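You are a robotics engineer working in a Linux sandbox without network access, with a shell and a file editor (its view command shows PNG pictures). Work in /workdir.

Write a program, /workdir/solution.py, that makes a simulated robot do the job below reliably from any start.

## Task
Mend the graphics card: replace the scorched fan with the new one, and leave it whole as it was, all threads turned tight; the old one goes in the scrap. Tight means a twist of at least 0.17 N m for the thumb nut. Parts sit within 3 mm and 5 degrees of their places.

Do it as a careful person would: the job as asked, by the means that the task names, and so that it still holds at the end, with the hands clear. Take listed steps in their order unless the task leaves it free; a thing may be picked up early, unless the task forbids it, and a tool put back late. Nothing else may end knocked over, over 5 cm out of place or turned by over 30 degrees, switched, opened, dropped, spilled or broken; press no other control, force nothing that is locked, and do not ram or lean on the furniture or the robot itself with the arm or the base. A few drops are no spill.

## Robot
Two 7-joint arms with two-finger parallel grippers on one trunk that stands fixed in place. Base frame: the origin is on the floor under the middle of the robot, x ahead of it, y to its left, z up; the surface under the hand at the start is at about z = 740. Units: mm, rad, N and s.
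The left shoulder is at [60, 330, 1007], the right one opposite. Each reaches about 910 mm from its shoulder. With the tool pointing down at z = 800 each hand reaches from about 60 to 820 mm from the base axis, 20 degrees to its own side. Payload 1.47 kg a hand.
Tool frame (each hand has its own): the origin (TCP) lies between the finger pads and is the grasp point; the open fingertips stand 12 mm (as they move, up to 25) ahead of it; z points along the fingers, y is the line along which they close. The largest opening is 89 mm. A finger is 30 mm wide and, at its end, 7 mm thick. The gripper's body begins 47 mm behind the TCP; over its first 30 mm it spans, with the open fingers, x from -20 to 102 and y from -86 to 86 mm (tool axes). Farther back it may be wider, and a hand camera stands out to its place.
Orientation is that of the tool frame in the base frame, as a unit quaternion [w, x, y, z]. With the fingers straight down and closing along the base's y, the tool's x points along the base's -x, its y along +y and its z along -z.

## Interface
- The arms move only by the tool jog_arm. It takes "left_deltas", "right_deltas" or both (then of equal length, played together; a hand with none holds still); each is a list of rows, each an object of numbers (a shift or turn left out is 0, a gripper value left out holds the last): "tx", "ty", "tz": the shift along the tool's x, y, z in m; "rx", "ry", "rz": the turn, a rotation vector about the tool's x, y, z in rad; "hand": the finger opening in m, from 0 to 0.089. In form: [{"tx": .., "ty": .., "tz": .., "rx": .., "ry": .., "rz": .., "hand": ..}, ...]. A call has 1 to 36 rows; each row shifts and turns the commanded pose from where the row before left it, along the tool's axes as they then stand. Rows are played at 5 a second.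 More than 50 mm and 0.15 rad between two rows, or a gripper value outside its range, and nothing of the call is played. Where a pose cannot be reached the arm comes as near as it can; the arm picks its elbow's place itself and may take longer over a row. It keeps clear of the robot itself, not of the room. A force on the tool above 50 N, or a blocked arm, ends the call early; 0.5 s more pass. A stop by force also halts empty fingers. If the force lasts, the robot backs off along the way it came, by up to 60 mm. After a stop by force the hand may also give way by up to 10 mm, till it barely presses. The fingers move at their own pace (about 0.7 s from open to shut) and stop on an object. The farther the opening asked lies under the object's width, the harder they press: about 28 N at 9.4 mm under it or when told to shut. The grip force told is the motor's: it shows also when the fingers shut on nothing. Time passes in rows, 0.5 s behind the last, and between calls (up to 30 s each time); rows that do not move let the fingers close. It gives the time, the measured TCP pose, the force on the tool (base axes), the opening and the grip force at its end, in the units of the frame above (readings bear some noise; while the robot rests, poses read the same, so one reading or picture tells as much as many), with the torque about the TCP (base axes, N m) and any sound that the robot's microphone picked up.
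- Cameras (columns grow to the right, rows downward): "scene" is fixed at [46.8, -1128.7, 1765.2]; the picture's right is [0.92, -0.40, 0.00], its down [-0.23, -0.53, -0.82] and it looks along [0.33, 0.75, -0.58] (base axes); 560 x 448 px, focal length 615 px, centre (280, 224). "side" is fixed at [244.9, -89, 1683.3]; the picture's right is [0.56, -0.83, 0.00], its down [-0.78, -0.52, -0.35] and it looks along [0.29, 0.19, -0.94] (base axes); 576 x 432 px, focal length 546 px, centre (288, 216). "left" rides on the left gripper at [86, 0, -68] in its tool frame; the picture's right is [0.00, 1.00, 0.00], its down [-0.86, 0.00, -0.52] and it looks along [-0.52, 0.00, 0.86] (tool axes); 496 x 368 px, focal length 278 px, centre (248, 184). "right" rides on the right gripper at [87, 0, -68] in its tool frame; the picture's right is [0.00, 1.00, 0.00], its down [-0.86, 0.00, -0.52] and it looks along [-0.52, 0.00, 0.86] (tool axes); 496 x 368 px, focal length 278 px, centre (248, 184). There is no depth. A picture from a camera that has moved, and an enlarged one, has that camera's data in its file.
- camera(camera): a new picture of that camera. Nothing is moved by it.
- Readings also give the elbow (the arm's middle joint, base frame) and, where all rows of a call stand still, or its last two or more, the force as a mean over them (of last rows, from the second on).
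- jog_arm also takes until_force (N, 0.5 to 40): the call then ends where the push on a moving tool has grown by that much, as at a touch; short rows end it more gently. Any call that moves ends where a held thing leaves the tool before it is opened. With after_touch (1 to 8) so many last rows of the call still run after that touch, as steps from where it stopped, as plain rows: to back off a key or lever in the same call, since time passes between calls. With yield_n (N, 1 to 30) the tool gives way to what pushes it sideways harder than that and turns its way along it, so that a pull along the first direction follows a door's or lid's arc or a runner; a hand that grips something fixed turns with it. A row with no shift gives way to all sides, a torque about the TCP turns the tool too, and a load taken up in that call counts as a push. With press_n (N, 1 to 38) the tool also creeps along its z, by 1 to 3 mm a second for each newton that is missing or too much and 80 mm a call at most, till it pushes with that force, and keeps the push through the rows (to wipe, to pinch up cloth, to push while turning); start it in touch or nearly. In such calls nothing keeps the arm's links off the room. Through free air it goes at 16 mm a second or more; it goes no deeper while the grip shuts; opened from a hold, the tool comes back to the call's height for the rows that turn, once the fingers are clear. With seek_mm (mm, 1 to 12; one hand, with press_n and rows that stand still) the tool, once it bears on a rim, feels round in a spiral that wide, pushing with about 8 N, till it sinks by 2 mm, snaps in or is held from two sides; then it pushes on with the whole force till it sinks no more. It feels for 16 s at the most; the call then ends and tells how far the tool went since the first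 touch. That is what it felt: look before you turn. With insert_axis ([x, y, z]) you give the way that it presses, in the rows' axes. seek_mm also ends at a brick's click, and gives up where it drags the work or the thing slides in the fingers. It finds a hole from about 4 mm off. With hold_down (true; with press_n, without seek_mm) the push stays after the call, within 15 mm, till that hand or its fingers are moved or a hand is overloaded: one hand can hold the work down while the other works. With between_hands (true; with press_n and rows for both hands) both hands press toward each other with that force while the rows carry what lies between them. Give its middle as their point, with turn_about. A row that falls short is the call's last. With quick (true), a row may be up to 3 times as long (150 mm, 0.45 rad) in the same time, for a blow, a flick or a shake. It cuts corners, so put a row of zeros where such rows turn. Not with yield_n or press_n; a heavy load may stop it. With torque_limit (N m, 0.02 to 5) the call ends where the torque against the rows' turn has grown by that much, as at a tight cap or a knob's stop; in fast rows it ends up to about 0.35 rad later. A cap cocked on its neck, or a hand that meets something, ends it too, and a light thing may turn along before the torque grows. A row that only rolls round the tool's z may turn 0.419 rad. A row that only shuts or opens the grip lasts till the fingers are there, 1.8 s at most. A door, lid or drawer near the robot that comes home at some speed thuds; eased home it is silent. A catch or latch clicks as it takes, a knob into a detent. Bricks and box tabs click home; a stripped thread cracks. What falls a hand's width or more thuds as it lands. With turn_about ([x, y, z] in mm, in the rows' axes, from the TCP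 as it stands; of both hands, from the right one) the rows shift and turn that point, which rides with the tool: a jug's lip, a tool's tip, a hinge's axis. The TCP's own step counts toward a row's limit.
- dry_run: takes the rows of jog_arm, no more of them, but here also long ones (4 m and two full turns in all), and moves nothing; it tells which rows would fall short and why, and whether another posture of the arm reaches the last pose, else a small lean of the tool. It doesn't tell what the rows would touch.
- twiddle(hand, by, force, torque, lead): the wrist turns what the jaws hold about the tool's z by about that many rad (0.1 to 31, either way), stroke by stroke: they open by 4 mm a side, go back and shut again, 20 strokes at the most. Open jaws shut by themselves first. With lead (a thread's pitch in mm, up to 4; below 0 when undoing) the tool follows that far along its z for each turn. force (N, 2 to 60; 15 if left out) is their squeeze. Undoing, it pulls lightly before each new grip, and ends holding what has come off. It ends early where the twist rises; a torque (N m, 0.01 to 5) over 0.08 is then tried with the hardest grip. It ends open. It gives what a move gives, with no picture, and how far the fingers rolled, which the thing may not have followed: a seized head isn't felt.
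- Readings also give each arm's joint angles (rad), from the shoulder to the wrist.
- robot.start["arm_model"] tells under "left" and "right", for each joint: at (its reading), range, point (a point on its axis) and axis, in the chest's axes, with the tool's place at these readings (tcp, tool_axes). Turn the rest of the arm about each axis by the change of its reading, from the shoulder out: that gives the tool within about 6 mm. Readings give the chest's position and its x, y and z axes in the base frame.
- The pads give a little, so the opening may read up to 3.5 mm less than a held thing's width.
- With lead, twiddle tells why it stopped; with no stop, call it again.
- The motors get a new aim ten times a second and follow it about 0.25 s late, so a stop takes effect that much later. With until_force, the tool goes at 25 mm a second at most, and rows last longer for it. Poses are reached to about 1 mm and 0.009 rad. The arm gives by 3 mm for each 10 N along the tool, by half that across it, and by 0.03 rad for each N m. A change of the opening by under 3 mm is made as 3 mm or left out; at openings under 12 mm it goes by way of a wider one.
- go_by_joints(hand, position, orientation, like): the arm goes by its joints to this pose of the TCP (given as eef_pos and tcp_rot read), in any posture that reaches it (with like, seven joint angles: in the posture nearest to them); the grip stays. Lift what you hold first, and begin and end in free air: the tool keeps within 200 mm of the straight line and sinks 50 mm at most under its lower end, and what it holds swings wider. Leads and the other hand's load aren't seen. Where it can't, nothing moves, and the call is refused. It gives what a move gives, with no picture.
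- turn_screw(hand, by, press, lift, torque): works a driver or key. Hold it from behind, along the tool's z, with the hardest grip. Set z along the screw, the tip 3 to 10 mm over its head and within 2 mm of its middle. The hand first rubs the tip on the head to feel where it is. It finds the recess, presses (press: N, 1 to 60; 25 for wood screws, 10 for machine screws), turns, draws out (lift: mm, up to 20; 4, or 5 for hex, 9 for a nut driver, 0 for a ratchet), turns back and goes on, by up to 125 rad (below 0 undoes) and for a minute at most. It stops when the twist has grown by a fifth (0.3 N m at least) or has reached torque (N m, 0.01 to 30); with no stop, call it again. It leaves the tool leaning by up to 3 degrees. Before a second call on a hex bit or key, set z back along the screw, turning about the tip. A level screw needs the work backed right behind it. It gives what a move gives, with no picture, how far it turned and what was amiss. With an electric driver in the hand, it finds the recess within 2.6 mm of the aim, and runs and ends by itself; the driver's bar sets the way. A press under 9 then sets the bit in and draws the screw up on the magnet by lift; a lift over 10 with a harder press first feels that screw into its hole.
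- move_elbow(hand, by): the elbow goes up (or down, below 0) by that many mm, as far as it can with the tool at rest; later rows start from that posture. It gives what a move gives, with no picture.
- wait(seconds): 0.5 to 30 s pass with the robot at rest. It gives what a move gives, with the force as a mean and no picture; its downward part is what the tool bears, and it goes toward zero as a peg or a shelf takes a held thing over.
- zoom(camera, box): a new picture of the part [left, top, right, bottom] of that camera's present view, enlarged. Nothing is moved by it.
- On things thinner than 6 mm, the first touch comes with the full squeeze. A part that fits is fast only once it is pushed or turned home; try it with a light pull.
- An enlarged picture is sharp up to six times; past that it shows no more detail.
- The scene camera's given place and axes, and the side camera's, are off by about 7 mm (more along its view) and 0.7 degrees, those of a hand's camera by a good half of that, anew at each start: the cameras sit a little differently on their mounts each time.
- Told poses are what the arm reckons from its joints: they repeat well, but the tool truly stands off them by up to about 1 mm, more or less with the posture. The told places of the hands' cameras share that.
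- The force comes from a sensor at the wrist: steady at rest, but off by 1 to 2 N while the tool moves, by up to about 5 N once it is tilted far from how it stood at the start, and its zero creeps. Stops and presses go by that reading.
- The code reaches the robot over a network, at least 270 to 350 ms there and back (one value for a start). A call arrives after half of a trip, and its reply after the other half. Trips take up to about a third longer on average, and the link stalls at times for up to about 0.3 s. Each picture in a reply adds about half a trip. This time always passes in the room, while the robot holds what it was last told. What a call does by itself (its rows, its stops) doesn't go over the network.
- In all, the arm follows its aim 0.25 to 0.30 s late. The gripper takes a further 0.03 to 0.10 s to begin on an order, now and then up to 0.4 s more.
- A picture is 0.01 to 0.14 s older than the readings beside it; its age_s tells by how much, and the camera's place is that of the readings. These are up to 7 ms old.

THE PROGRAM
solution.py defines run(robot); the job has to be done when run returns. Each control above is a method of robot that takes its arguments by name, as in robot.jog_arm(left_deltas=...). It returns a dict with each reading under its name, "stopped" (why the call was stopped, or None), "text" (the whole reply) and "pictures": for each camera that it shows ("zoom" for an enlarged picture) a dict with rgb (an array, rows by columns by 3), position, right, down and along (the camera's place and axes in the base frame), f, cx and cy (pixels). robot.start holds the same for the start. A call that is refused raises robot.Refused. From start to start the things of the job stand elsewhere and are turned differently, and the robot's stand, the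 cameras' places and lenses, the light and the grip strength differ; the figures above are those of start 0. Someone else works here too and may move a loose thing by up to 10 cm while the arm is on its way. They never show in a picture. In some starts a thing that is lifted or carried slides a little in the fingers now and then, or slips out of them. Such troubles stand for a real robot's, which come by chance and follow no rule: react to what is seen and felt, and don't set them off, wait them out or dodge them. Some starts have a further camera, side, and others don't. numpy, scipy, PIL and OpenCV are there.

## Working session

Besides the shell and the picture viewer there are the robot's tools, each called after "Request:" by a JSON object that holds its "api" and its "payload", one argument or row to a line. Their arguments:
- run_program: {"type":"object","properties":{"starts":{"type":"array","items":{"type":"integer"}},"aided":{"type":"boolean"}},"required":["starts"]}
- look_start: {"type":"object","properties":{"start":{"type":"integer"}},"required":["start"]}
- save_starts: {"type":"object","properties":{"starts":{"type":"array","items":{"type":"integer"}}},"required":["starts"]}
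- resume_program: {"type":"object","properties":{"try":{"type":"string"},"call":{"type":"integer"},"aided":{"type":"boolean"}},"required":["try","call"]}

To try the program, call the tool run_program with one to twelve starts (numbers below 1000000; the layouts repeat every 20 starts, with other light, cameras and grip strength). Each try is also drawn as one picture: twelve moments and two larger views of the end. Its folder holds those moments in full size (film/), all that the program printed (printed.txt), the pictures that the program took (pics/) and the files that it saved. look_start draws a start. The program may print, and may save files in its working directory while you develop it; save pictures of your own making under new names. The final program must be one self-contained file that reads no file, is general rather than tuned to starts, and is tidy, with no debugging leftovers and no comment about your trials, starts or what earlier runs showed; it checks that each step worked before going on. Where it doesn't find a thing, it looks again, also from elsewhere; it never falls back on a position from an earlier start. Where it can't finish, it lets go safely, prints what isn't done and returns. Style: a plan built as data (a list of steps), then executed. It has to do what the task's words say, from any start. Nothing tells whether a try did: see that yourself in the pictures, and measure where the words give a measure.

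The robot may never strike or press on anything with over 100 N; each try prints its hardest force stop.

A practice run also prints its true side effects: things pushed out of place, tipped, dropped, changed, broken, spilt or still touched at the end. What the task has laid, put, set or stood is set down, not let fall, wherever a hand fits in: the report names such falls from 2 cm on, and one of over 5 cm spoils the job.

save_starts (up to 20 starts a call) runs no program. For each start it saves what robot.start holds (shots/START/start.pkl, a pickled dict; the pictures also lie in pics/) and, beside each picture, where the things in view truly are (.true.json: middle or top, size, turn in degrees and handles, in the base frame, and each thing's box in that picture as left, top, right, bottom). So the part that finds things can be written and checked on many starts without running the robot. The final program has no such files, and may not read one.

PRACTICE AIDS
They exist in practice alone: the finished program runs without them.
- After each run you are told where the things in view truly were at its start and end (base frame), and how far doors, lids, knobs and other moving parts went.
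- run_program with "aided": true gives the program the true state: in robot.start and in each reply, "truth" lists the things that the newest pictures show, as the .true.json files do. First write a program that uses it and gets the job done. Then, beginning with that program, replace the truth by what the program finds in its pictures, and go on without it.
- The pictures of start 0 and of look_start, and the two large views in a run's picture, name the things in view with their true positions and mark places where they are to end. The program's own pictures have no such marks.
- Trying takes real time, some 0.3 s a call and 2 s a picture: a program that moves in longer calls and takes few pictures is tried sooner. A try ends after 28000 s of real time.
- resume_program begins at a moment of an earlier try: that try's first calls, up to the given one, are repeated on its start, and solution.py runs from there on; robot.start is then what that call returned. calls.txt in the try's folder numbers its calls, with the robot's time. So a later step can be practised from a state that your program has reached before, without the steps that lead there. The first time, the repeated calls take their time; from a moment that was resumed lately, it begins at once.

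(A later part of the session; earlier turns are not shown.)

```bash
cd /workdir/dev && sed -n 1,450p p6_job.py
```

```text
# ---------------------------------------------------------------- the job

TABLE = 740.0
HOME, INWARD = (520, 260), (480, -60)
FARTHEST_RIGHT = -200
OVERVIEWS = [HOME, (620, 140), (490, -10)]
FURTHER_OVERVIEWS = [(600, -130), (400, 100), (410, 330), (640, 330)]
CLOSE_LOOKS = [(-100, 55, 150), (-25, 0, 150), (-100, -55, 150)]
CALIBRATION_VIEWS = [(-0.3, 230, -10), (-1.6, 150, 20), (-0.3, 112, 35), (1.0, 150, 20)]    # heading, height, back
PITCHES = np.arange(0.0, 0.46, 0.05)
STEEPEST = 0.96     # the most the hand can lean over the table
PROBES = [(0, 0), (1, 0), (-1, 0), (0, 1), (0, -1), (1, 1), (-1, -1), (1, -1), (-1, 1), (2, 0), (-2, 0), (0, 2), (0, -2)]
STROKE = 0.415      # the fingers may turn a nut this far each way before they meet the shroud's grip
FREE_STROKES = 42   # so many strokes leave a nut short of the shroud
TIGHT, FIRM = 0.2, 0.24     # N m: the least twist that will do, and the twist to stop at
PUSH = 4.0          # a push this deep presses the card on the table, so that it does not turn along
TIGHTEN, UNDO = 1, -1
FINGER = np.vstack([box_corners((-18, -15, -7, 0, 7, 15, 18), sides, heights)
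                    for sides, heights in (((0, 4, 8, 12), (TIP, 16)), ((3, 10, 17), (6, -14)))])
HAND_BODY = np.vstack([box_corners((-25, 40, 105), (-88, -44, 0, 44, 88), (-42,)),
                       box_corners((-60,), (-40, 0, 40), (-110, -150, -190))])


class Part:
    """A part of the card. `place` is 'card', 'table', 'hand', 'tray' or 'lost'."""

    def __init__(self, name, kind, seat, place):
        self.name, self.kind, self.seat, self.place = name, kind, seat, place
        self.at, self.misses = None, 0


class Job:
    def __init__(self, robot):
        self.arm = Arm(robot)
        self.table, self.mount = TABLE, np.zeros(6)
        self.chance = np.random.default_rng(0)
        self.wood = self.room = self.free = self.card = self.tray = self.held = self.hold = None
        self.parts = {part.name: part for part in (
            Part('near nut', NUT, moved(0, -STUD_AT, NUT_SEAT), 'card'),
            Part('far nut', NUT, moved(0, STUD_AT, NUT_SEAT), 'card'),
            Part('shroud', SHROUD, moved(0, 0, SHROUD_SEAT), 'card'),
            Part('old fan', OLD_FAN, None, 'card'),
            Part('new fan', NEW_FAN, None, 'lost'))}

    def on_card(self, name):
        return self.parts[name].place == 'card'

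    def seat_of(self, part):
        return self.card @ part.seat

    # ------------------------------------------------------------ moving about

    def rise(self):
        """Goes straight up till the fingertips, and what they hold, are higher than the card."""
        below = TIP + 5
        if self.held:
            underside = apply(self.arm.aim @ self.hold, self.held.kind.edges.points * (1, 1, 0))
            below = max(TIP, self.arm.aim[2, 3] - underside[:, 2].min())
        height = self.table + CARD_TOP + 5 + below
        if self.arm.aim[2, 3] < height - 1:
            self.arm.glide(raised(self.arm.aim, height - self.arm.aim[2, 3]), 10)
        return height

    def travel(self, goal):
        """Goes up, across and down; a nut, which would roll if it fell, is carried slowly."""
        height = self.rise()
        above = raised(goal, max(0.0, height - goal[2, 3]))
        if self.held and self.held.kind is NUT:
            start, legs = self.arm.aim, 1 + int(apart(self.arm.aim, above) / 90)
            for leg in range(legs):
                self.arm.glide(blend(start, above, (leg + 1) / legs), 14)
                if self.arm.leftmost() > self.room.wall - 80:       # straight moves let the elbow drift
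                    LOG('REPOSTURE', round(self.arm.leftmost()), self.room.wall)
                    self.arm.fly(self.arm.aim, floor=height - 3)
        else:
            self.arm.fly(above, floor=height - 3)
        if goal[2, 3] < height - 1:
            self.arm.glide(goal, 10)

    def unease(self, tool):
        """Zero where the hand has room and reach to spare, more where it has not."""
        return max(0.0, 20 - self.room.clearance(tool)) + 2 * max(0.0, 20 - self.arm.spare_reach(tool))

    def solids(self):
        """The pose, outline and height of the table and of each thing on it."""
        yield self.card, disc(np.inf), -1.0
        yield self.card, oblong(208, 106), NUT_SEAT if self.on_card('shroud') else 38.0
        yield self.card, oblong(20, 108), CARD_TOP
        yield self.tray, without(oblong(130, 130), oblong(112, 112)), 20.0
        for part in self.parts.values():
            if part.place == 'table':
                yield part.at, disc(14) if part.kind is NUT else part.kind.footprint(), 20.0

    def crowding(self, tool, kind):
        """How much of the hand, opened for a part, would be in or right beside other things."""
        finger = FINGER + (0, kind.opening / 2, 0)
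        points = apply(tool, np.vstack([finger, finger * (1, -1, 1), HAND_BODY]))
        inside = np.zeros(len(points), bool)
        for pose, outline, height in self.solids():
            u, v, z = apply(np.linalg.inv(pose), points).T
            inside |= outline(u, v) & (z < height)
        return inside[:-len(HAND_BODY)].sum() / 3 + 3 * inside[-len(HAND_BODY):].sum()

    @staticmethod
    def grasp(kind, at, heading, pitch=0.0):
        """The tool's pose for holding a part."""
        behind = np.clip(30 * pitch, -8.0, 8.0)
        z = kind.tips + (15 - abs(behind)) * math.sin(abs(pitch))
        return at @ pointing(0, 0, z, heading - yaw_of(at), pitch) @ moved(behind, 0, -TIP)

    @staticmethod
    def across(at):
        """The heading at which the fingers close along the card or the shroud."""
        return wrapped(yaw_of(at) + math.pi / 2)

    def outward(self, at):
        """The heading at which the wrist is in the middle of its roll."""
        return math.atan2(at[1, 3] - self.arm.shoulder[1], at[0, 3] - self.arm.shoulder[0]) + 0.1

    def best_heading(self, kind, at, pitch=0.0):
        """The easiest way to turn the hand for a part, and what it costs."""
        away = self.outward(at)
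        headings = away + np.arange(-2.0, 1.9, 0.2) if kind.round else [self.across(at)]
        tools = {heading: self.grasp(kind, at, heading, pitch) for heading in headings}
        beside_card = at[2, 3] < self.table + 2
        return min((self.unease(tool) + 4 * abs(heading - away) + 10 * beside_card * self.crowding(tool, kind), heading)
                   for heading, tool in tools.items())[::-1]

    def best_pitch(self, kind, *places):
        """The least lean of the hand with which it gets to a part in all these places."""
        return min(PITCHES, key=lambda pitch: 40 * pitch + sum(self.best_heading(kind, at, pitch)[1] for at in places))

    # ------------------------------------------------------------ looking

    def view(self):
        picture = self.arm.call('camera', camera='left')['pictures']['left']
        if self.wood is None:
            self.wood = wood_colour(np.asarray(picture['rgb'], np.float32))
        return View(picture, self.arm.at, self.arm.width, self.wood, self.mount)

    def close_view(self, whole, point, size):
        """An enlarged picture of size mm round a point."""
        middle = whole.project(point) + 0.5
        half = whole.f * size / 2 / np.linalg.norm(point - whole.camera()[:3, 3])
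        box = [int(round(v)) for v in (*(middle - half), *(middle + half))]
        picture = self.arm.call('zoom', camera='left', box=box)['pictures']['zoom']
        return View(picture, self.arm.at, self.arm.width, self.wood, self.mount)

    def view_from(self, tool, up, back):
        """Looks from above a working pose and a little back from it, so that the camera sees it steeply."""
        heading = yaw_of(tool)
        self.travel(shifted(tool, (-back * math.cos(heading), -back * math.sin(heading), up)))
        if self.held:
            self.check_width(self.held)
        return self.view()

    def overview(self, x, y):
        return pointing(x, y, self.table + 320, 0.0, 0.5)

    def look_at(self, at, offset):
        """A pose for looking at a place; the hand swings round that, or shifts inward, to gain room and reach."""
        inward = np.array([*(np.mean(OVERVIEWS, axis=0) - at[:2, 3]), 0.0])

        def tool(swing, share):
            return shifted(moved(*at[:2, 3], self.table, (0, swing, 0)) @ pointing(*offset, 0.0, 0.5), share * inward)

        return tool(*min(itertools.product(np.arange(-0.2, 0.55, 0.1), np.arange(0, 1, 0.04)),
                         key=lambda way: self.unease(tool(*way)) + 10 * abs(way[0]) + 30 * way[1]))

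    def views_from(self, tools):
        self.rise()
        if self.arm.width > 1:
            self.arm.set_opening(0)
        return [self.view_from(tool, 0, 0) for tool in tools]

    def past_held(self, view):
        """The view without what the held part covers."""
        top = self.held.kind.edges.points * (1.03, 1.03, 1)
        view.hide(apply(self.arm.at @ self.hold, np.vstack([top, top * (1, 1, 0)])))
        return view

    def spot_card(self, views):
        look, height = (SHROUD_LOOK, SHROUD_SEAT) if self.on_card('shroud') else (BARE_CARD_LOOK, 0.0)
        last = level(*np.mean(OVERVIEWS, axis=0), 0.0, -math.pi / 2) if self.card is None else self.card
        at, score = match(look, views, self.table + height, -distance_from(last) / 1500, yaw_of(last))
        LOG('spot card', np.round(at[:2, 3]), round(math.degrees(yaw_of(at))), round(score, 2))
        if score < 0.6:
            return False
        self.card = raised(at, -height)
        if self.parts['old fan'].seat is None:
            brown = from_above(views, self.table + FAN_SEAT + 10)['brown'].sum(0)
            scorched = max((-FAN_AT, FAN_AT), key=lambda x: brown[cells_of(disc(34, x), self.card)].mean())
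            self.parts['old fan'].seat = self.parts['new fan'].seat = moved(scorched, 0, FAN_SEAT)
        return True

    def spot_tray(self, views):
        at, score = match(TRAY_LOOK, views, self.table)
        LOG('spot tray', np.round(at[:2, 3]), round(math.degrees(yaw_of(at))), round(score, 2))
        if score > 0.6:
            self.tray = at
        return score > 0.6

    def survey(self):
        """Looks over the table for the card, the tray and bare wood; from more places if one is missing."""
        views = []
        for places in (OVERVIEWS, FURTHER_OVERVIEWS):
            views += self.views_from([self.overview(*place) for place in places])
            if self.spot_card(views) and self.spot_tray(views):
                covered = [self.free & cells_of(part.kind.footprint(25), part.at)
                           for part in self.parts.values() if part.place == 'table']
                self.free = np.any([bare_wood(views, self.table)] + covered, axis=0)
                return
        raise Setback('the card or the tray is nowhere to be seen')

    def look_alikes(self, part):
        """The corners of each thing that could be taken for a part."""
        if part.kind is NEW_FAN:
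            yield apply(self.card @ level(0, 0, 0, math.pi) @ part.seat, rings(18, 9, 21))
        for other in self.parts.values() if part.kind is NUT else ():
            if other is not part and other.place in ('card', 'table'):
                at = other.at if other.place == 'table' else self.seat_of(other)
                if other.kind is NUT:
                    yield apply(at, rings(14, 0, 17))
                elif other.kind is SHROUD:
                    yield apply(at, box_corners((-8, 8), (-22, 22), (20, 37)))

    def views_for(self, part, tools):
        """Views without the things that could be taken for a part."""
        views = self.views_from(tools)
        for view, thing in itertools.product(views, self.look_alikes(part)):
            view.hide(thing)
        return views

    def floor_under(self, at):
        """The height of the shroud, the tray's floor or the table, whichever a nut seen there lies on."""
        if at[2, 3] > self.table + 24:
            return self.table + NUT_SEAT
        return self.table + TRAY_FLOOR * (abs(between(self.tray, at)[0][:2]).max() < 60)

    def within_card(self, point):
        u, v, z = apply(np.linalg.inv(self.card), point)
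        return (oblong(200, 98)(u, v) and z < 38) or (oblong(24, 52)(u, v) and z < CARD_TOP)

    def inspect(self, part, near):
        """Looks closely from three sides how a part lies near a place; gives its pose, if it is there."""
        kind = part.kind
        for _ in range(2):
            views = self.views_for(part, [self.look_at(near, offset) for offset in CLOSE_LOOKS])
            bias = -2.0 * self.room.off_table - distance_from(near) / 500
            guesses = [match(kind.look, views, self.table + z, bias, yaw_of(near)) for z in (0, 16, 32, 48)]
            guess, score = max(guesses, key=lambda found: found[1])
            LOG('inspect guess', part.name, np.round(guess[:3, 3]), round(score, 2), round(apart(guess, near)))
            if score < 0.55 or apart(guess, near) < max(kind.size) / 2:
                break
            near = guess
        if kind is NUT:
            at, strength = nut_in_space(views, guess, self.table, self.floor_under(guess))
            LOG('inspect', part.name, np.round(guess[:3, 3]), np.round(apply(at, NUT_MIDDLE), 1), round(math.degrees(tilt_of(at)), 1), round(strength), round(max(g[1] for g in guesses), 2))
            return at if strength > 110 and not self.within_card(apply(at, NUT_MIDDLE)) else None
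        at, score = match_in_space(kind.look, views, guess, self.table)
        flat = fit(kind.close_edges, views, guesses[0][0], kind.freedom(FLAT), 6)
        top = level(*apply(at, (0, 0, kind.look.height)), yaw_of(at))
        leaning = [top @ moved(turn=(tilt * math.cos(way), tilt * math.sin(way), 0)) @ moved(z=-kind.look.height)
                   for tilt in ((0.25, 0.6) if kind.round else ()) for way in np.arange(0, 6.2, 0.785)]
        askew = best_fit(kind.close_edges, views, [at, upright(at), guess] + leaning, kind.freedom(LOOSE), 6)
        LOG('inspect', part.name, np.round(guess[:3, 3]), np.round(at[:3, 3], 1), round(math.degrees(tilt_of(at)), 1), round(score, 2), 'flat', round(flat.support, 2), flat.count, 'askew', np.round(askew.pose[:3, 3], 1), round(math.degrees(tilt_of(askew.pose)), 1), round(askew.support, 2), askew.count)
        found = flat if flat.count > 0.9 * askew.count else askew
        return found.pose if score > 0.4 and found.support > 0.3 else None

    def find(self, part):
        """Looks for a part where it was last, then wherever the table shows something like it."""
        views, ruled_out = [], self.room.off_table | (GRID[..., 1] < FARTHEST_RIGHT)
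        last = level(*np.mean(OVERVIEWS, axis=0), 0.0) if part.at is None else part.at
        far = np.maximum(0.0, distance_from(last) - 200) / 600
        for places in ([] if part.at is None else [None]) + [OVERVIEWS, FURTHER_OVERVIEWS, [], []]:
            near = last
            if places is not None:
                views += self.views_for(part, [self.overview(*place) for place in places])
                near, score = max((match(part.kind.look, views, self.table + z, -2.0 * ruled_out - far, yaw_of(last))
                                   for z in (0, 40)), key=lambda found: found[1])
                LOG('find', part.name, np.round(near[:3, 3]), round(score, 2))
                if score < 0.3:
                    continue
                ruled_out |= cells_of(disc(30), near)
            at = self.inspect(part, near)
            if at is not None:
                return at
        raise Setback(f'the {part.name} is nowhere to be seen')

    def card_edges(self):
        if self.on_card('shroud'):
            return placed(SHROUD_EDGES, moved(z=SHROUD_SEAT))
        there = BARE_FAN_EDGES if self.on_card('new fan') else HUB_EDGES if self.on_card('old fan') else STUB_EDGES
        seat = self.parts['old fan'].seat
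        return joined(placed(there, seat), placed(BARE_FAN_EDGES, level(0, 0, 0, math.pi) @ seat))

    @staticmethod
    def measure(what, shape, view, guesses, freedom, reach):
        found = best_fit(shape, [view], guesses, freedom, reach)
        LOG('measure', what, np.round(found.pose[:3, 3], 2), round(math.degrees(yaw_of(found.pose)), 2), 'd', np.round(found.pose[:3, 3] - guesses[0][:3, 3], 2), round(found.support, 2), found.count)
        if found.support < 0.5 or found.count < 12:
            raise Setback(f'the {what} is not where it was')
        return found.pose

    def measure_card(self, view):
        guesses = [self.card @ moved(x) for x in (0, -7, 7)]
        self.card = self.measure('card', self.card_edges(), view, guesses, FLAT, 6)

    def measure_part(self, part, view, guess, reach):
        return self.measure(part.name, part.kind.edges, view, [guess], part.kind.freedom(FLAT), reach)

    def measure_hold(self, view):
        """Finds how the held part lies in the fingers now."""
        kind, guess = self.held.kind, self.arm.at @ self.hold
        if kind is NUT:
            view = self.close_view(view, apply(guess, (0, 0, 9)), 50)
        found = best_fit(kind.close_edges, [view], [raised(guess, z) for z in (0, -4, -8, 3)], kind.freedom(LEVEL), 4)
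        LOG('in hand', self.held.name, 'level', np.round((np.linalg.inv(self.arm.at) @ found.pose)[:3, 3], 2), np.round(found.pose[:3, 3] - guess[:3, 3], 2), round(found.support, 2), found.count)
        if kind is not NUT:
            tilted = fit(kind.close_edges, [view], found.pose, kind.freedom(LOOSE), 4)
            LOG('in hand', self.held.name, 'loose', np.round((np.linalg.inv(self.arm.at) @ tilted.pose)[:3, 3], 2), np.round(np.degrees(between(guess, tilted.pose)[1]), 1), round(tilted.support, 2), tilted.count)
            found = tilted if tilted.count > 1.08 * found.count else found
        if found.support < 0.5 or tilt_of(found.pose) > 0.2:
            raise Setback(f'the {self.held.name} slid in the fingers')
        self.hold = np.linalg.inv(self.arm.at) @ found.pose

    # ------------------------------------------------------------ handling

    def grips(self, part):
        least, most = part.kind.width
        return least < self.arm.width < most

    def check_width(self, part):
        if not self.grips(part):
            raise Setback(f'the {part.name} is not in the fingers')

    def reach_down(self, tool, what):
        self.arm.glide(raised(tool, 24), 12)
        if self.arm.feel(tool, 4, 4) and self.arm.at[2, 3] > tool[2, 3] + 2.5:
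            raise Setback(f'the fingers met something on the way to the {what}')

    def take(self, part, at, tool):
        self.reach_down(tool, part.name)
        self.close_on(part, at)

    def close_on(self, part, at):
        """Closes the fingers on a part, and notes how it lies in them."""
        self.arm.set_opening(0)
        self.check_width(part)
        self.held, self.hold, part.place = part, np.linalg.inv(self.arm.at) @ at, 'hand'
        LOG('hold', part.name, np.round(self.hold[:3, 3], 2), self.arm.width)

    def pick_up(self, part, bound_for):
        """Takes a part from the table, with a lean of the hand that also suits the place it is bound for."""
        part.place = 'lost'
        pitch = self.best_pitch(part.kind, part.at, bound_for)
        heading = self.best_heading(part.kind, part.at, pitch)[0]
        self.rise()
        self.arm.set_opening(part.kind.opening)
        view = self.view_from(self.grasp(part.kind, part.at, heading, pitch), 70, 30)
        part.at = self.measure_part(part, view, part.at, 10)
        heading = heading if part.kind.round else self.across(part.at)
        self.take(part, part.at, self.grasp(part.kind, part.at, heading, pitch))

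    def lift_off(self, by, else_left):
        """Draws the held part straight up; if it is caught, it is put back and left."""
        start = self.arm.aim
        caught = self.arm.feel(raised(start, by), 2.5, 6)
        self.check_width(self.held)
        if caught:
            self.arm.feel(start, 2.5)
            raise Setback(f'the {self.let_go(else_left).name} does not come off')

    def tool_for(self, at, heading=None):
        """The tool's pose that brings the held part to a pose; a round part is turned to suit the hand."""
        tool = at @ np.linalg.inv(self.hold)
        if not self.held.kind.round:
            return tool
        if heading is None:
            heading = self.best_heading(self.held.kind, at, math.pi - tilt_of(tool))[0]
        return at @ level(0, 0, 0, heading - yaw_of(tool)) @ np.linalg.inv(self.hold)

    def let_go(self, place):
        part, self.held = self.held, None
        part.at, part.place = upright(self.arm.at @ self.hold), place
        self.arm.set_opening(part.kind.opening)
        return part

    def set_down(self, tool, place):
        """Carries the held part over a pose, lowers it till it stands, and lets go."""
        self.travel(raised(tool, self.rise() - tool[2, 3]))
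        self.arm.feel(raised(tool, 15), 5, 4)
        self.check_width(self.held)
        touched = self.arm.feel(raised(tool, -12), 1.5)
        if touched and self.arm.at[2, 3] > tool[2, 3] + 4:
            touched = self.arm.feel(raised(tool, -12), 1.2)
        LOG('set down', self.held.name, np.round(tool[:2, 3]), touched, round(self.arm.at[2, 3] - tool[2, 3], 2))
        self.check_width(self.held)
        if touched and self.arm.at[2, 3] < tool[2, 3] + 12:
            self.let_go(place)
            return
        part = self.held
        self.free &= ~cells_of(disc(50), tool)
        part.misses += 1
        if touched and part.misses % 2 == 0:    # as high in two places: it has slid in the fingers
            self.let_go('lost')
        raise Setback(f'the {part.name} did not come to stand')

    def free_spot(self, kind, near, keep_clear=False, pitch=0.0):
        """The nearest place on bare table where a part can be laid and taken up again."""
        free = self.free & ~cells_of(oblong(225, 130), self.card) & ~cells_of(oblong(135, 135), self.tray) & ~np.array(keep_clear)
        for part in self.parts.values():
            if part.place == 'table':
                free &= ~cells_of(part.kind.footprint(), part.at)
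        best = (np.inf, None)
        if not kind.round:
            headings = np.arange(-1.6, 1.65, 0.2)
        elif pitch > 0.5:       # leaning sideways, the hand does not line up with the forearm
            headings = [self.outward(near) + 1.2]
        else:
            headings = (0.0, 0.4, 0.8) if pitch > 0.1 else (-0.3,)
        for margin in (18, 8):
            for heading in headings:
                shape = stencil(kind.footprint(margin), heading - math.pi / 2, 75).astype(np.float32)
                fits = cv2.filter2D(free.astype(np.float32), -1, shape, borderType=cv2.BORDER_CONSTANT) > shape.sum() - 0.5
                spots = GRID[::4, ::4][fits[::4, ::4]]
                costs = np.linalg.norm(spots - near[:2, 3], axis=1) + np.maximum(0, self.room.front + 80 - spots[:, 0])
                costs += 10 * (18 - margin) + (0 if kind.round else 30 * abs(heading - self.across(self.card)))
                for index in np.argsort(costs):
                    if costs[index] >= best[0]:
                        break
                    at = level(*spots[index], self.table, heading - math.pi / 2)
                    tool = self.grasp(kind, at, heading, pitch)
                    cost = costs[index] + 10 * self.unease(tool) + 30 * self.crowding(tool, kind)
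                    if cost < best[0]:
                        best = cost, at
        if best[1] is None:
            raise Setback('there is no room on the table')
        return best[1]

    def park(self, keep_clear=False):
        """Sets the held part down on bare table."""
        part = self.held
        if part.kind is NUT and tilt_of(self.arm.aim @ self.hold) > 0.3:
            self.turn_over()
            return
        spot = self.free_spot(part.kind, self.arm.aim, keep_clear, pitch=math.asin(self.hold[0, 2]))
        self.set_down(self.tool_for(spot), 'table')
        part.at[2, 3] = self.table
```

```bash
cd /workdir/dev && sed -n 451,883p p6_job.py
```

```text
    @staticmethod
    def righting(hold):
        """The least tilt to which the hand's lean can bring a nut so held, and that lean."""
        return min((tilt_of(pointing(0, 0, 0, 0, pitch) @ hold), pitch) for pitch in np.linspace(0.01, STEEPEST, 12))

    def turn_over(self):
        """Sets a tilted nut down with the hand leaning, so that it comes upright or nearer to that."""
        pitch = self.righting(self.hold)[1]
        spot = self.free_spot(NUT, self.arm.aim, pitch=pitch)
        tool = pointing(0, 0, 0, self.across(spot), pitch)
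        tool = shifted(tool, apply(spot, NUT_MIDDLE) - apply(tool @ self.hold, NUT_MIDDLE))
        tool = raised(tool, max(0.0, self.table - apply(tool, (-15, 0, TIP))[2]))
        LOG('turn over', np.round(np.degrees(self.righting(self.hold))), np.round(spot[:2, 3]), round(self.across(spot), 1))
        height = self.rise()
        self.arm.fly(pointing(*tool[:2, 3], height + 10, yaw_of(tool)), floor=height - 3)
        self.arm.fly(raised(tool, height + 10 - tool[2, 3]), floor=height - 3)
        self.set_down(tool, 'lost')

    def aim_at_seat(self, part):
        """Looks at the held part and at its place on the card; gives the tool's pose that joins them."""
        fitting = part.kind.fitting
        tool = self.tool_for(self.seat_of(part), self.across(self.card) + STROKE if part.kind is NUT else None)
        view = self.view_from(tool, fitting.up, fitting.back)
        self.measure_hold(view)
        self.measure_card(self.past_held(view))
        seat = self.seat_of(part)
        if fitting.pin:
            seat = level(*seat[:3, 3], yaw_of(tool))
            close = self.close_view(view, apply(seat, (0, 0, 7)), 40)
            seat = self.measure(f'pin for the {part.name}', fitting.pin, close, [seat], part.kind.freedom(FLAT), 3)
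        return self.tool_for(raised(seat, fitting.rest), yaw_of(tool))

    def probe(self, part, tool, offsets):
        """Lowers the held part at each of these offsets in turn; tells whether it went over its pin."""
        fitting = part.kind.fitting
        hover = fitting.depth + 3
        self.arm.glide(raised(tool, self.arm.aim[2, 3] - tool[2, 3]), 12)
        for x, y in offsets:
            goal = shifted(tool, fitting.spacing * apply(level(0, 0, 0, yaw_of(tool)), (x, y, 0)))
            self.arm.glide(raised(goal, hover), 6)
            self.check_width(part)
            touched = self.arm.feel(raised(goal, -3), fitting.pace)
            short = self.arm.at[2, 3] - goal[2, 3]
            LOG('probe', part.name, (x, y), touched, round(short, 2), np.round(self.arm.at[:2, 3] - goal[:2, 3], 2), self.arm.reply['left_wrist_force'])
            self.check_width(part)
            if not touched:
                raise Setback(f'there is nothing under the {part.name}')
            if short < 0.3 * fitting.depth:
                return True
            hover = max(hover, short + 3)
            self.arm.glide(raised(self.arm.aim, hover - short), 4)
        return False

    def put_on_card(self, part):
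        self.pick_up(part, self.seat_of(part))
        if not any(self.probe(part, self.aim_at_seat(part), PROBES[:count]) for count in (1, 5, len(PROBES))):
            raise Setback(f'the {part.name} does not go on')
        self.let_go('card')

    def lies_in_seat(self, part):
        """Looks whether the new fan or the shroud lies flat in its place on the card."""
        pitch = self.best_pitch(part.kind, self.seat_of(part))
        part.place = 'card'
        view = self.view_from(self.grasp(part.kind, self.seat_of(part), self.across(self.card), pitch), 60, 25)
        try:
            self.measure_card(view)
            shape = SHROUD_EDGES if part.kind is SHROUD else BARE_FAN_EDGES
            at = self.measure(part.name, shape, view, [self.seat_of(part)], part.kind.freedom(LOOSE), 4)
        except Setback:
            return False
        LOG('seat', part.name, np.round(between(self.seat_of(part), at)[0], 2), round(math.degrees(tilt_of(at)), 2))
        return np.linalg.norm(between(self.seat_of(part), at)[0]) < 2.5 and tilt_of(at) < 0.06

    def touch_top(self, at):
        """How far above the card's top the shut fingertips meet something there."""
        tool = pointing(at[0, 3], at[1, 3], self.table + CARD_TOP + TIP, self.across(self.card))
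        self.travel(raised(tool, 15))
        self.arm.set_opening(0)
        if not self.arm.feel(raised(tool, -12), 1.0):
            raise Setback('the fingertips met nothing')
        LOG('touch', round(self.arm.at[2, 3] - tool[2, 3], 2), self.arm.reply['left_wrist_force'])
        return self.arm.at[2, 3] - tool[2, 3]

    # ------------------------------------------------------------ threads

    def round_nut(self, stud, way):
        """The tool's pose with the fingers round a nut on its stud, at the start of a stroke."""
        height = self.table + NUT_SEAT + TIP + (6.5 if way == TIGHTEN else 8.5)
        return pointing(stud[0, 3], stud[1, 3], height, self.across(self.card) + way * STROKE)

    def go_to_nut(self, nut, way):
        """Looks where a nut stands on the card, and brings the open fingers down round it."""
        self.rise()
        self.arm.set_opening(30)
        view = self.view_from(self.grasp(NUT, self.seat_of(nut), self.across(self.card)), 35, 38)
        self.measure_card(view)
        stud = self.measure_part(nut, view, self.seat_of(nut), 4)
        self.reach_down(self.round_nut(stud, way), nut.name)
        return stud

    @staticmethod
    def stroke(way, push=0.0):
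        """Rows that grip the nut, push by that many mm and turn it, and rows that let go and turn back."""
        down, up = ([{'tz': push / 1000}], [{'tz': -push / 1000}]) if push else ([], [])
        return ([grip_row(0)] + down + [{'rz': way * STROKE}] * 2 + [{}],
                [grip_row(30)] + up + [{'rz': -way * STROKE}] * 2 + [{}])

    def spin(self, way, strokes, push=0.0):
        forth, back = self.stroke(way, push)
        at_once = 36 // len(forth + back)
        for done in range(0, strokes, at_once):
            if self.arm.play((forth + back) * min(at_once, strokes - done)):
                raise Setback('the fingers were stopped at the nut')

    def on_thread(self, nut, way):
        """Makes one stroke and pulls lightly; if the thread does not hold the nut, the fingers keep it."""
        forth, back = self.stroke(way)
        self.arm.play(forth + [{}] * 3)
        self.check_width(nut)
        self.arm.play([{}] * 3)
        before = self.arm.lift_force()
        self.arm.play([{'tz': -0.002}, {}, {}, {}, {}])
        pull = before - self.arm.lift_force()
        LOG('pull', round(pull, 2), self.arm.width, np.round(self.arm.at[:3, 3] - self.arm.aim[:3, 3], 2), 'grip', self.arm.reply['left_finger_force'])
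        self.arm.play([{'tz': 0.002}] + (back if pull > 1.4 else []))
        return pull > 1.4

    def take_from_stud(self, nut, stud):
        self.held, nut.place = nut, 'hand'
        self.hold = np.linalg.inv(self.arm.at) @ raised(stud, THREAD_TOP - NUT_SEAT)
        self.lift_off(13, 'card')

    def put_on_stud(self, nut):
        self.put_on_card(nut)
        stud = level(*nut.at[:2, 3], self.table + NUT_SEAT)
        self.arm.glide(self.round_nut(stud, TIGHTEN), 4)
        return stud

    def spin_on(self, nut, stud):
        """Turns a nut till the thread takes it, and on till it is nearly down."""
        for done in (7, 14, 21):
            self.spin(TIGHTEN, 6, 0.6)
            if self.on_thread(nut, TIGHTEN):
                self.spin(TIGHTEN, FREE_STROKES - done, 0.6)
                return
            self.arm.play(self.stroke(TIGHTEN)[1])
        self.arm.set_opening(0)
        self.take_from_stud(nut, stud)
        raise Setback(f'the {nut.name} does not take the thread')

    def turn_tight(self, nut, stud):
        """One stroke in small steps, reading the twist after each; tells whether it rose to TIGHT."""
        self.arm.set_opening(30)
        self.arm.glide(self.round_nut(stud, TIGHTEN), 4)
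        idle = self.arm.twist()
        self.arm.play([grip_row(0), {}, {'tz': PUSH / 1000}])
        self.check_width(nut)
        twists, most = [0.0, 0.0], 0.0
        while len(twists) < 20 and most < FIRM:
            self.arm.play([{'rz': STROKE / 9}])
            twists.append(self.arm.twist() - idle)
            most = max(most, np.mean(twists[-3:]))
        LOG('twists', np.round(twists[2:], 2), self.arm.reply['left_wrist_force'], self.arm.width)
        self.arm.play([grip_row(30), {'tz': -PUSH / 1000}, {}])
        return most >= TIGHT

    def run_down(self, nut):
        """Turns a nut on, watching the twist; tells whether a dozen strokes made it tight."""
        stud = self.go_to_nut(nut, TIGHTEN)
        forth, back = self.stroke(TIGHTEN, PUSH)
        for _ in range(12):
            stopped = self.arm.play(forth, torque_limit=0.1)
            self.check_width(nut)
            if not stopped:
                self.arm.play(back)
            elif self.turn_tight(nut, stud):
                LOG('ran down', _)
                return True
            else:
                self.arm.glide(self.round_nut(stud, TIGHTEN), 4)
        return False

    # ------------------------------------------------------------ the steps

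    def get_ready(self):
        start = pose_in(self.arm.reply, 'right')
        rows = rows_between(start, shifted(start, np.array([380, -330, self.table + 310]) - start[:3, 3]), 40)
        if self.arm.call('jog_arm', right_deltas=rows)['stopped']:
            raise Setback('the right arm was stopped')
        self.arm.set_opening(0)
        # The shoulder changes its posture with the hand well inward, where the elbow stays clear of the wall.
        self.arm.swing(self.overview(*INWARD), 1 if self.arm.joints[1] > 0 else -1)
        self.arm.swing(self.overview(*INWARD))

    def map_room(self):
        self.survey()
        self.room = Room(self.free, self.table)

    def draw_card_nearer(self):
        """Slides the card by the shroud's grip, if the hand has too little reach or room at its nuts."""
        def unease(card):
            return max(self.unease(pointing(*apply(card, (0, y, CARD_TOP + TIP)), self.across(card) + swing))
                       for y in (-STUD_AT, STUD_AT) for swing in (-STROKE, STROKE))

        def cost(shift):
            swept = np.any([cells_of(oblong(226, 124), shifted(self.card, share * shift)) for share in (0.5, 1)], axis=0)
            blocked = swept & ~self.free & ~cells_of(oblong(260, 160), self.card)
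            return np.linalg.norm(shift) + 5 * unease(shifted(self.card, shift)) + blocked.sum()

        LOG('card unease', round(unease(self.card), 1))
        if unease(self.card) < 12:
            return
        shift = min((length * np.array([math.cos(angle), math.sin(angle), 0.0])
                     for length in range(10, 160, 10) for angle in np.arange(1.6, 4.7, 0.3)), key=cost)
        shroud = self.parts['shroud']
        pitch = min(0.35, self.best_pitch(SHROUD, self.seat_of(shroud)))
        self.rise()
        self.arm.set_opening(48)
        view = self.view_from(self.grasp(SHROUD, self.seat_of(shroud), self.across(self.card), pitch), 120, 10)
        if not self.spot_card([view]):
            raise Setback('the card is not where it was')
        tool = self.grasp(SHROUD, raised(self.seat_of(shroud), 2), self.across(self.card), pitch)
        self.reach_down(tool, shroud.name)
        self.arm.set_opening(0)
        self.check_width(shroud)
        LOG('drag', np.round(shift), pitch)
        self.arm.feel(shifted(tool, shift), 4, 12)
        self.card = shifted(self.card, (*(self.arm.aim - tool)[:2, 3], 0.0))
        self.arm.set_opening(SHROUD.opening)
        if unease(self.card) > 36:
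            raise Setback('the card is out of reach')

    def calibrate(self):
        """Finds the hand camera's true place from views of the shroud, and the table's height by touch."""
        views = self.views_from([pointing(*self.card[:2, 3], self.table + height, heading) @ moved(-back)
                                 for heading, height, back in CALIBRATION_VIEWS])
        if not self.spot_card(views):
            raise Setback('the card is not where it was')
        for touched in (False, True):
            found = fit(self.card_edges(), views, self.card, FLAT, 12, (5, 5, 8, 3, 3, 3))
            LOG('calib', np.round(found.mount, 2), np.round(found.pose[:3, 3], 2), round(found.support, 2))
            if found.support < 0.55:
                raise Setback('the views of the card do not agree')
            self.card = found.pose
            if not touched:
                higher = self.touch_top(self.card)
                if abs(higher) > 8:
                    raise Setback("the fingertips missed the shroud's grip")
                self.card, self.table = raised(self.card, higher), self.table + higher
        self.mount = found.mount

    def take_off_nut(self, name):
        nut = self.parts[name]
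        if nut.place != 'card':
            return
        self.draw_card_nearer()
        for_shroud = cells_of(SHROUD.footprint(6), self.free_spot(SHROUD, self.card))
        stud = self.go_to_nut(nut, UNDO)
        self.spin(UNDO, 2, PUSH)
        if self.on_thread(nut, UNDO):
            self.spin(UNDO, 47)
            for _ in range(8):
                if not self.on_thread(nut, UNDO):
                    break
                self.spin(UNDO, 2)
            else:
                raise Setback(f'the {name} does not come loose')
        self.take_from_stud(nut, stud)
        self.park(for_shroud)

    def take_off_shroud(self):
        shroud = self.parts['shroud']
        if shroud.place != 'card':
            return
        self.draw_card_nearer()
        self.rise()
        self.arm.set_opening(SHROUD.opening)
        self.measure_card(self.view_from(self.grasp(SHROUD, self.seat_of(shroud), self.across(self.card)), 60, 20))
        self.take(shroud, self.seat_of(shroud), self.grasp(SHROUD, self.seat_of(shroud), self.across(self.card)))
        self.lift_off(36, 'card')
        self.park()

    def take_off_fan(self, fan, bound_for):
        pitch = self.best_pitch(fan.kind, self.seat_of(fan), bound_for)
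        heading = self.best_heading(fan.kind, self.seat_of(fan), pitch)[0]
        self.rise()
        self.arm.set_opening(fan.kind.opening)
        self.measure_card(self.view_from(self.grasp(fan.kind, raised(self.card, FAN_SEAT), self.across(self.card), pitch), 70, 20))
        tool = self.grasp(fan.kind, self.seat_of(fan), heading, pitch)
        self.travel(raised(tool, 36))
        self.take(fan, self.seat_of(fan), tool)
        self.lift_off(14, 'card')

    def look_into_tray(self):
        """Tells whether the scorched fan lies in the tray."""
        views = self.views_from([self.look_at(self.tray, (-70, 0, 170))])
        if not self.spot_tray(views):
            raise Setback('the tray is not where it was')
        at, score = match(SCRAPPED_FAN_LOOK, views, self.table + TRAY_FLOOR)
        LOG('fan in tray', np.round(between(self.tray, at)[0]), round(score, 2))
        return score > 0.5 and abs(between(self.tray, at)[0][:2]).max() < 20

    def scrap_old_fan(self):
        fan = self.parts['old fan']
        if fan.place != 'tray':
            self.look_into_tray()
            (self.take_off_fan if fan.place == 'card' else self.pick_up)(fan, self.tray)
            self.set_down(self.tool_for(raised(self.tray, TRAY_FLOOR)), 'tray')
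        if not self.look_into_tray():
            fan.place = 'lost'
            raise Setback('the scorched fan does not lie in the tray')

    def fit_part(self, name):
        part = self.parts[name]
        if part.place != 'card':
            self.put_on_card(part)
        if not self.lies_in_seat(part):
            part.place = 'lost'
            raise Setback(f'the {name} does not lie in its place')

    def refit_nut(self, name):
        nut = self.parts[name]
        self.draw_card_nearer()
        if nut.place != 'card':
            self.spin_on(nut, self.put_on_stud(nut))
        if not any(self.run_down(nut) for _ in range(5)):
            raise Setback(f'the {name} does not get tight')
        stud = self.go_to_nut(nut, TIGHTEN)
        if not self.turn_tight(nut, stud):
            raise Setback(f'the {name} does not stay tight')
        if abs(self.touch_top(stud)) > 1.5:
            raise Setback(f'the {name} is not down on the shroud')

    def withdraw(self):
        self.travel(self.overview(*HOME))

    # ------------------------------------------------------------ when something went wrong

    def empty_hand(self):
        self.arm.play([{}])
        if self.held and not self.grips(self.held):
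            part, self.held = self.held, None
            part.at, part.place = upright(self.arm.at @ self.hold), 'lost'
        if self.held:
            self.park()
        else:
            self.arm.set_opening(min(self.arm.width + 6, 89))
        self.rise()

    def ways_to_take(self, part):
        """Tool poses for taking a part that lies askew, each with what speaks against it."""
        kind, at = part.kind, part.at
        if kind is not NUT:
            for heading in np.arange(0, math.tau, 0.3) if kind.round else [self.across(at)]:
                for pitch in (0.0, 0.2, 0.4) if kind.round else (0.0, 0.2, 0.4, -0.2, -0.4):
                    tool = self.grasp(kind, at, heading, pitch)
                    yield 20 * (math.pi - tilt_of(tool)) + (10 if kind.round else 45) * abs(pitch), tool
            return
        middle, floor = apply(at, NUT_MIDDLE), self.floor_under(at)
        sunk = middle[2] < floor + 4.3      # into a fan's opening
        for heading in math.atan2(at[1, 2], at[0, 2]) + np.arange(48) * math.tau / 48:
            for pitch, aside in ((0.0, 2), (0.0, 9), (0.0, -9), (0.0 if sunk else -0.26, 2)):
                tool = pointing(*middle, heading, pitch) @ moved(aside, 0, 5 - TIP)
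                tool = raised(tool, max(0.0, floor + 1 - apply(tool, (15, 0, TIP))[2]))
                yield 55 * self.righting(np.linalg.inv(tool) @ at)[0] + abs(aside - 2) - 20 * pitch, tool

    def take_up(self, part):
        """Takes a part that lies askew, or on something, and lays it on the table. No two tries are quite alike."""
        def cost(way):
            drawback, tool = way
            roll = abs(wrapped(yaw_of(tool) - self.outward(tool)))
            return (drawback + self.unease(tool) + 10 * self.crowding(tool, part.kind)
                    + roll + 300 * max(0.0, roll - 2.2) + self.chance.uniform(0, 8))

        ways = [(drawback, tool) for drawback, tool in self.ways_to_take(part)
                if min(self.room.clearance(tool @ moved(z=-back)) for back in (0, 45)) > 0]
        if not ways:
            raise Setback(f'there is no room for the hand at the {part.name}')
        tool = min(ways, key=cost)[1]
        LOG('take up', np.round(tool[:3, 3]), np.round(np.degrees([yaw_of(tool), math.pi - tilt_of(tool)])), round(self.unease(tool)), round(self.crowding(tool, part.kind), 1))
        self.arm.set_opening(part.kind.opening + 6)
        self.travel(tool @ moved(z=-45))
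        if self.arm.feel(tool, 3, 3):
            self.arm.glide(self.arm.aim @ moved(z=-1))
        self.close_on(part, part.at)
        self.lift_off(30, 'lost')
        self.park()

    def hemmed_in(self, part):
        tool = self.grasp(part.kind, part.at, self.best_heading(part.kind, part.at)[0])
        return part.kind is NUT and self.crowding(tool, NUT) > 0

    def set_right(self, part):
        """Finds a lost part, and lays it on the table till it is seen to lie flat there, or in its place."""
        for relaid in range(6):
            part.place = 'lost'
            at = part.at = self.find(part)
            if tilt_of(at) < 0.05 and abs(at[2, 3] - self.table) < 2 and (relaid or not self.hemmed_in(part)):
                part.place = 'table'
                return
            if part.kind is OLD_FAN and tilt_of(at) < 0.08 and abs(between(self.tray, at)[0]).max() < 20:
                part.place = 'tray'
                return
            if part.kind is NUT and tilt_of(at) < 0.2 and apart(self.seat_of(part), at) < 5:
                part.place = 'card'
                return
            near_seat = part.name in ('new fan', 'shroud') and np.linalg.norm(between(self.seat_of(part), at)[0]) < 8
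            if near_seat and self.lies_in_seat(part):
                return
            part.place = 'lost'
            self.take_up(part)
        raise Setback(f'the {part.name} does not come to lie flat')

    def find_lost_parts(self):
        for part in self.parts.values():
            if part.place == 'lost' and self.room:
                self.set_right(part)

    def recover(self):
        """Empties the hand, sets right what fell or was moved, and looks over the table again."""
        self.empty_hand()
        self.find_lost_parts()
        self.survey()

    def give_up(self):
        """Lowers what is held till it rests on something, lets go and takes the hand away."""
        if self.held and self.grips(self.held):
            self.arm.feel(raised(self.arm.aim, self.table + TIP - self.arm.aim[2, 3]), 3)
            self.let_go('lost')
        self.empty_hand()
        self.withdraw()
```

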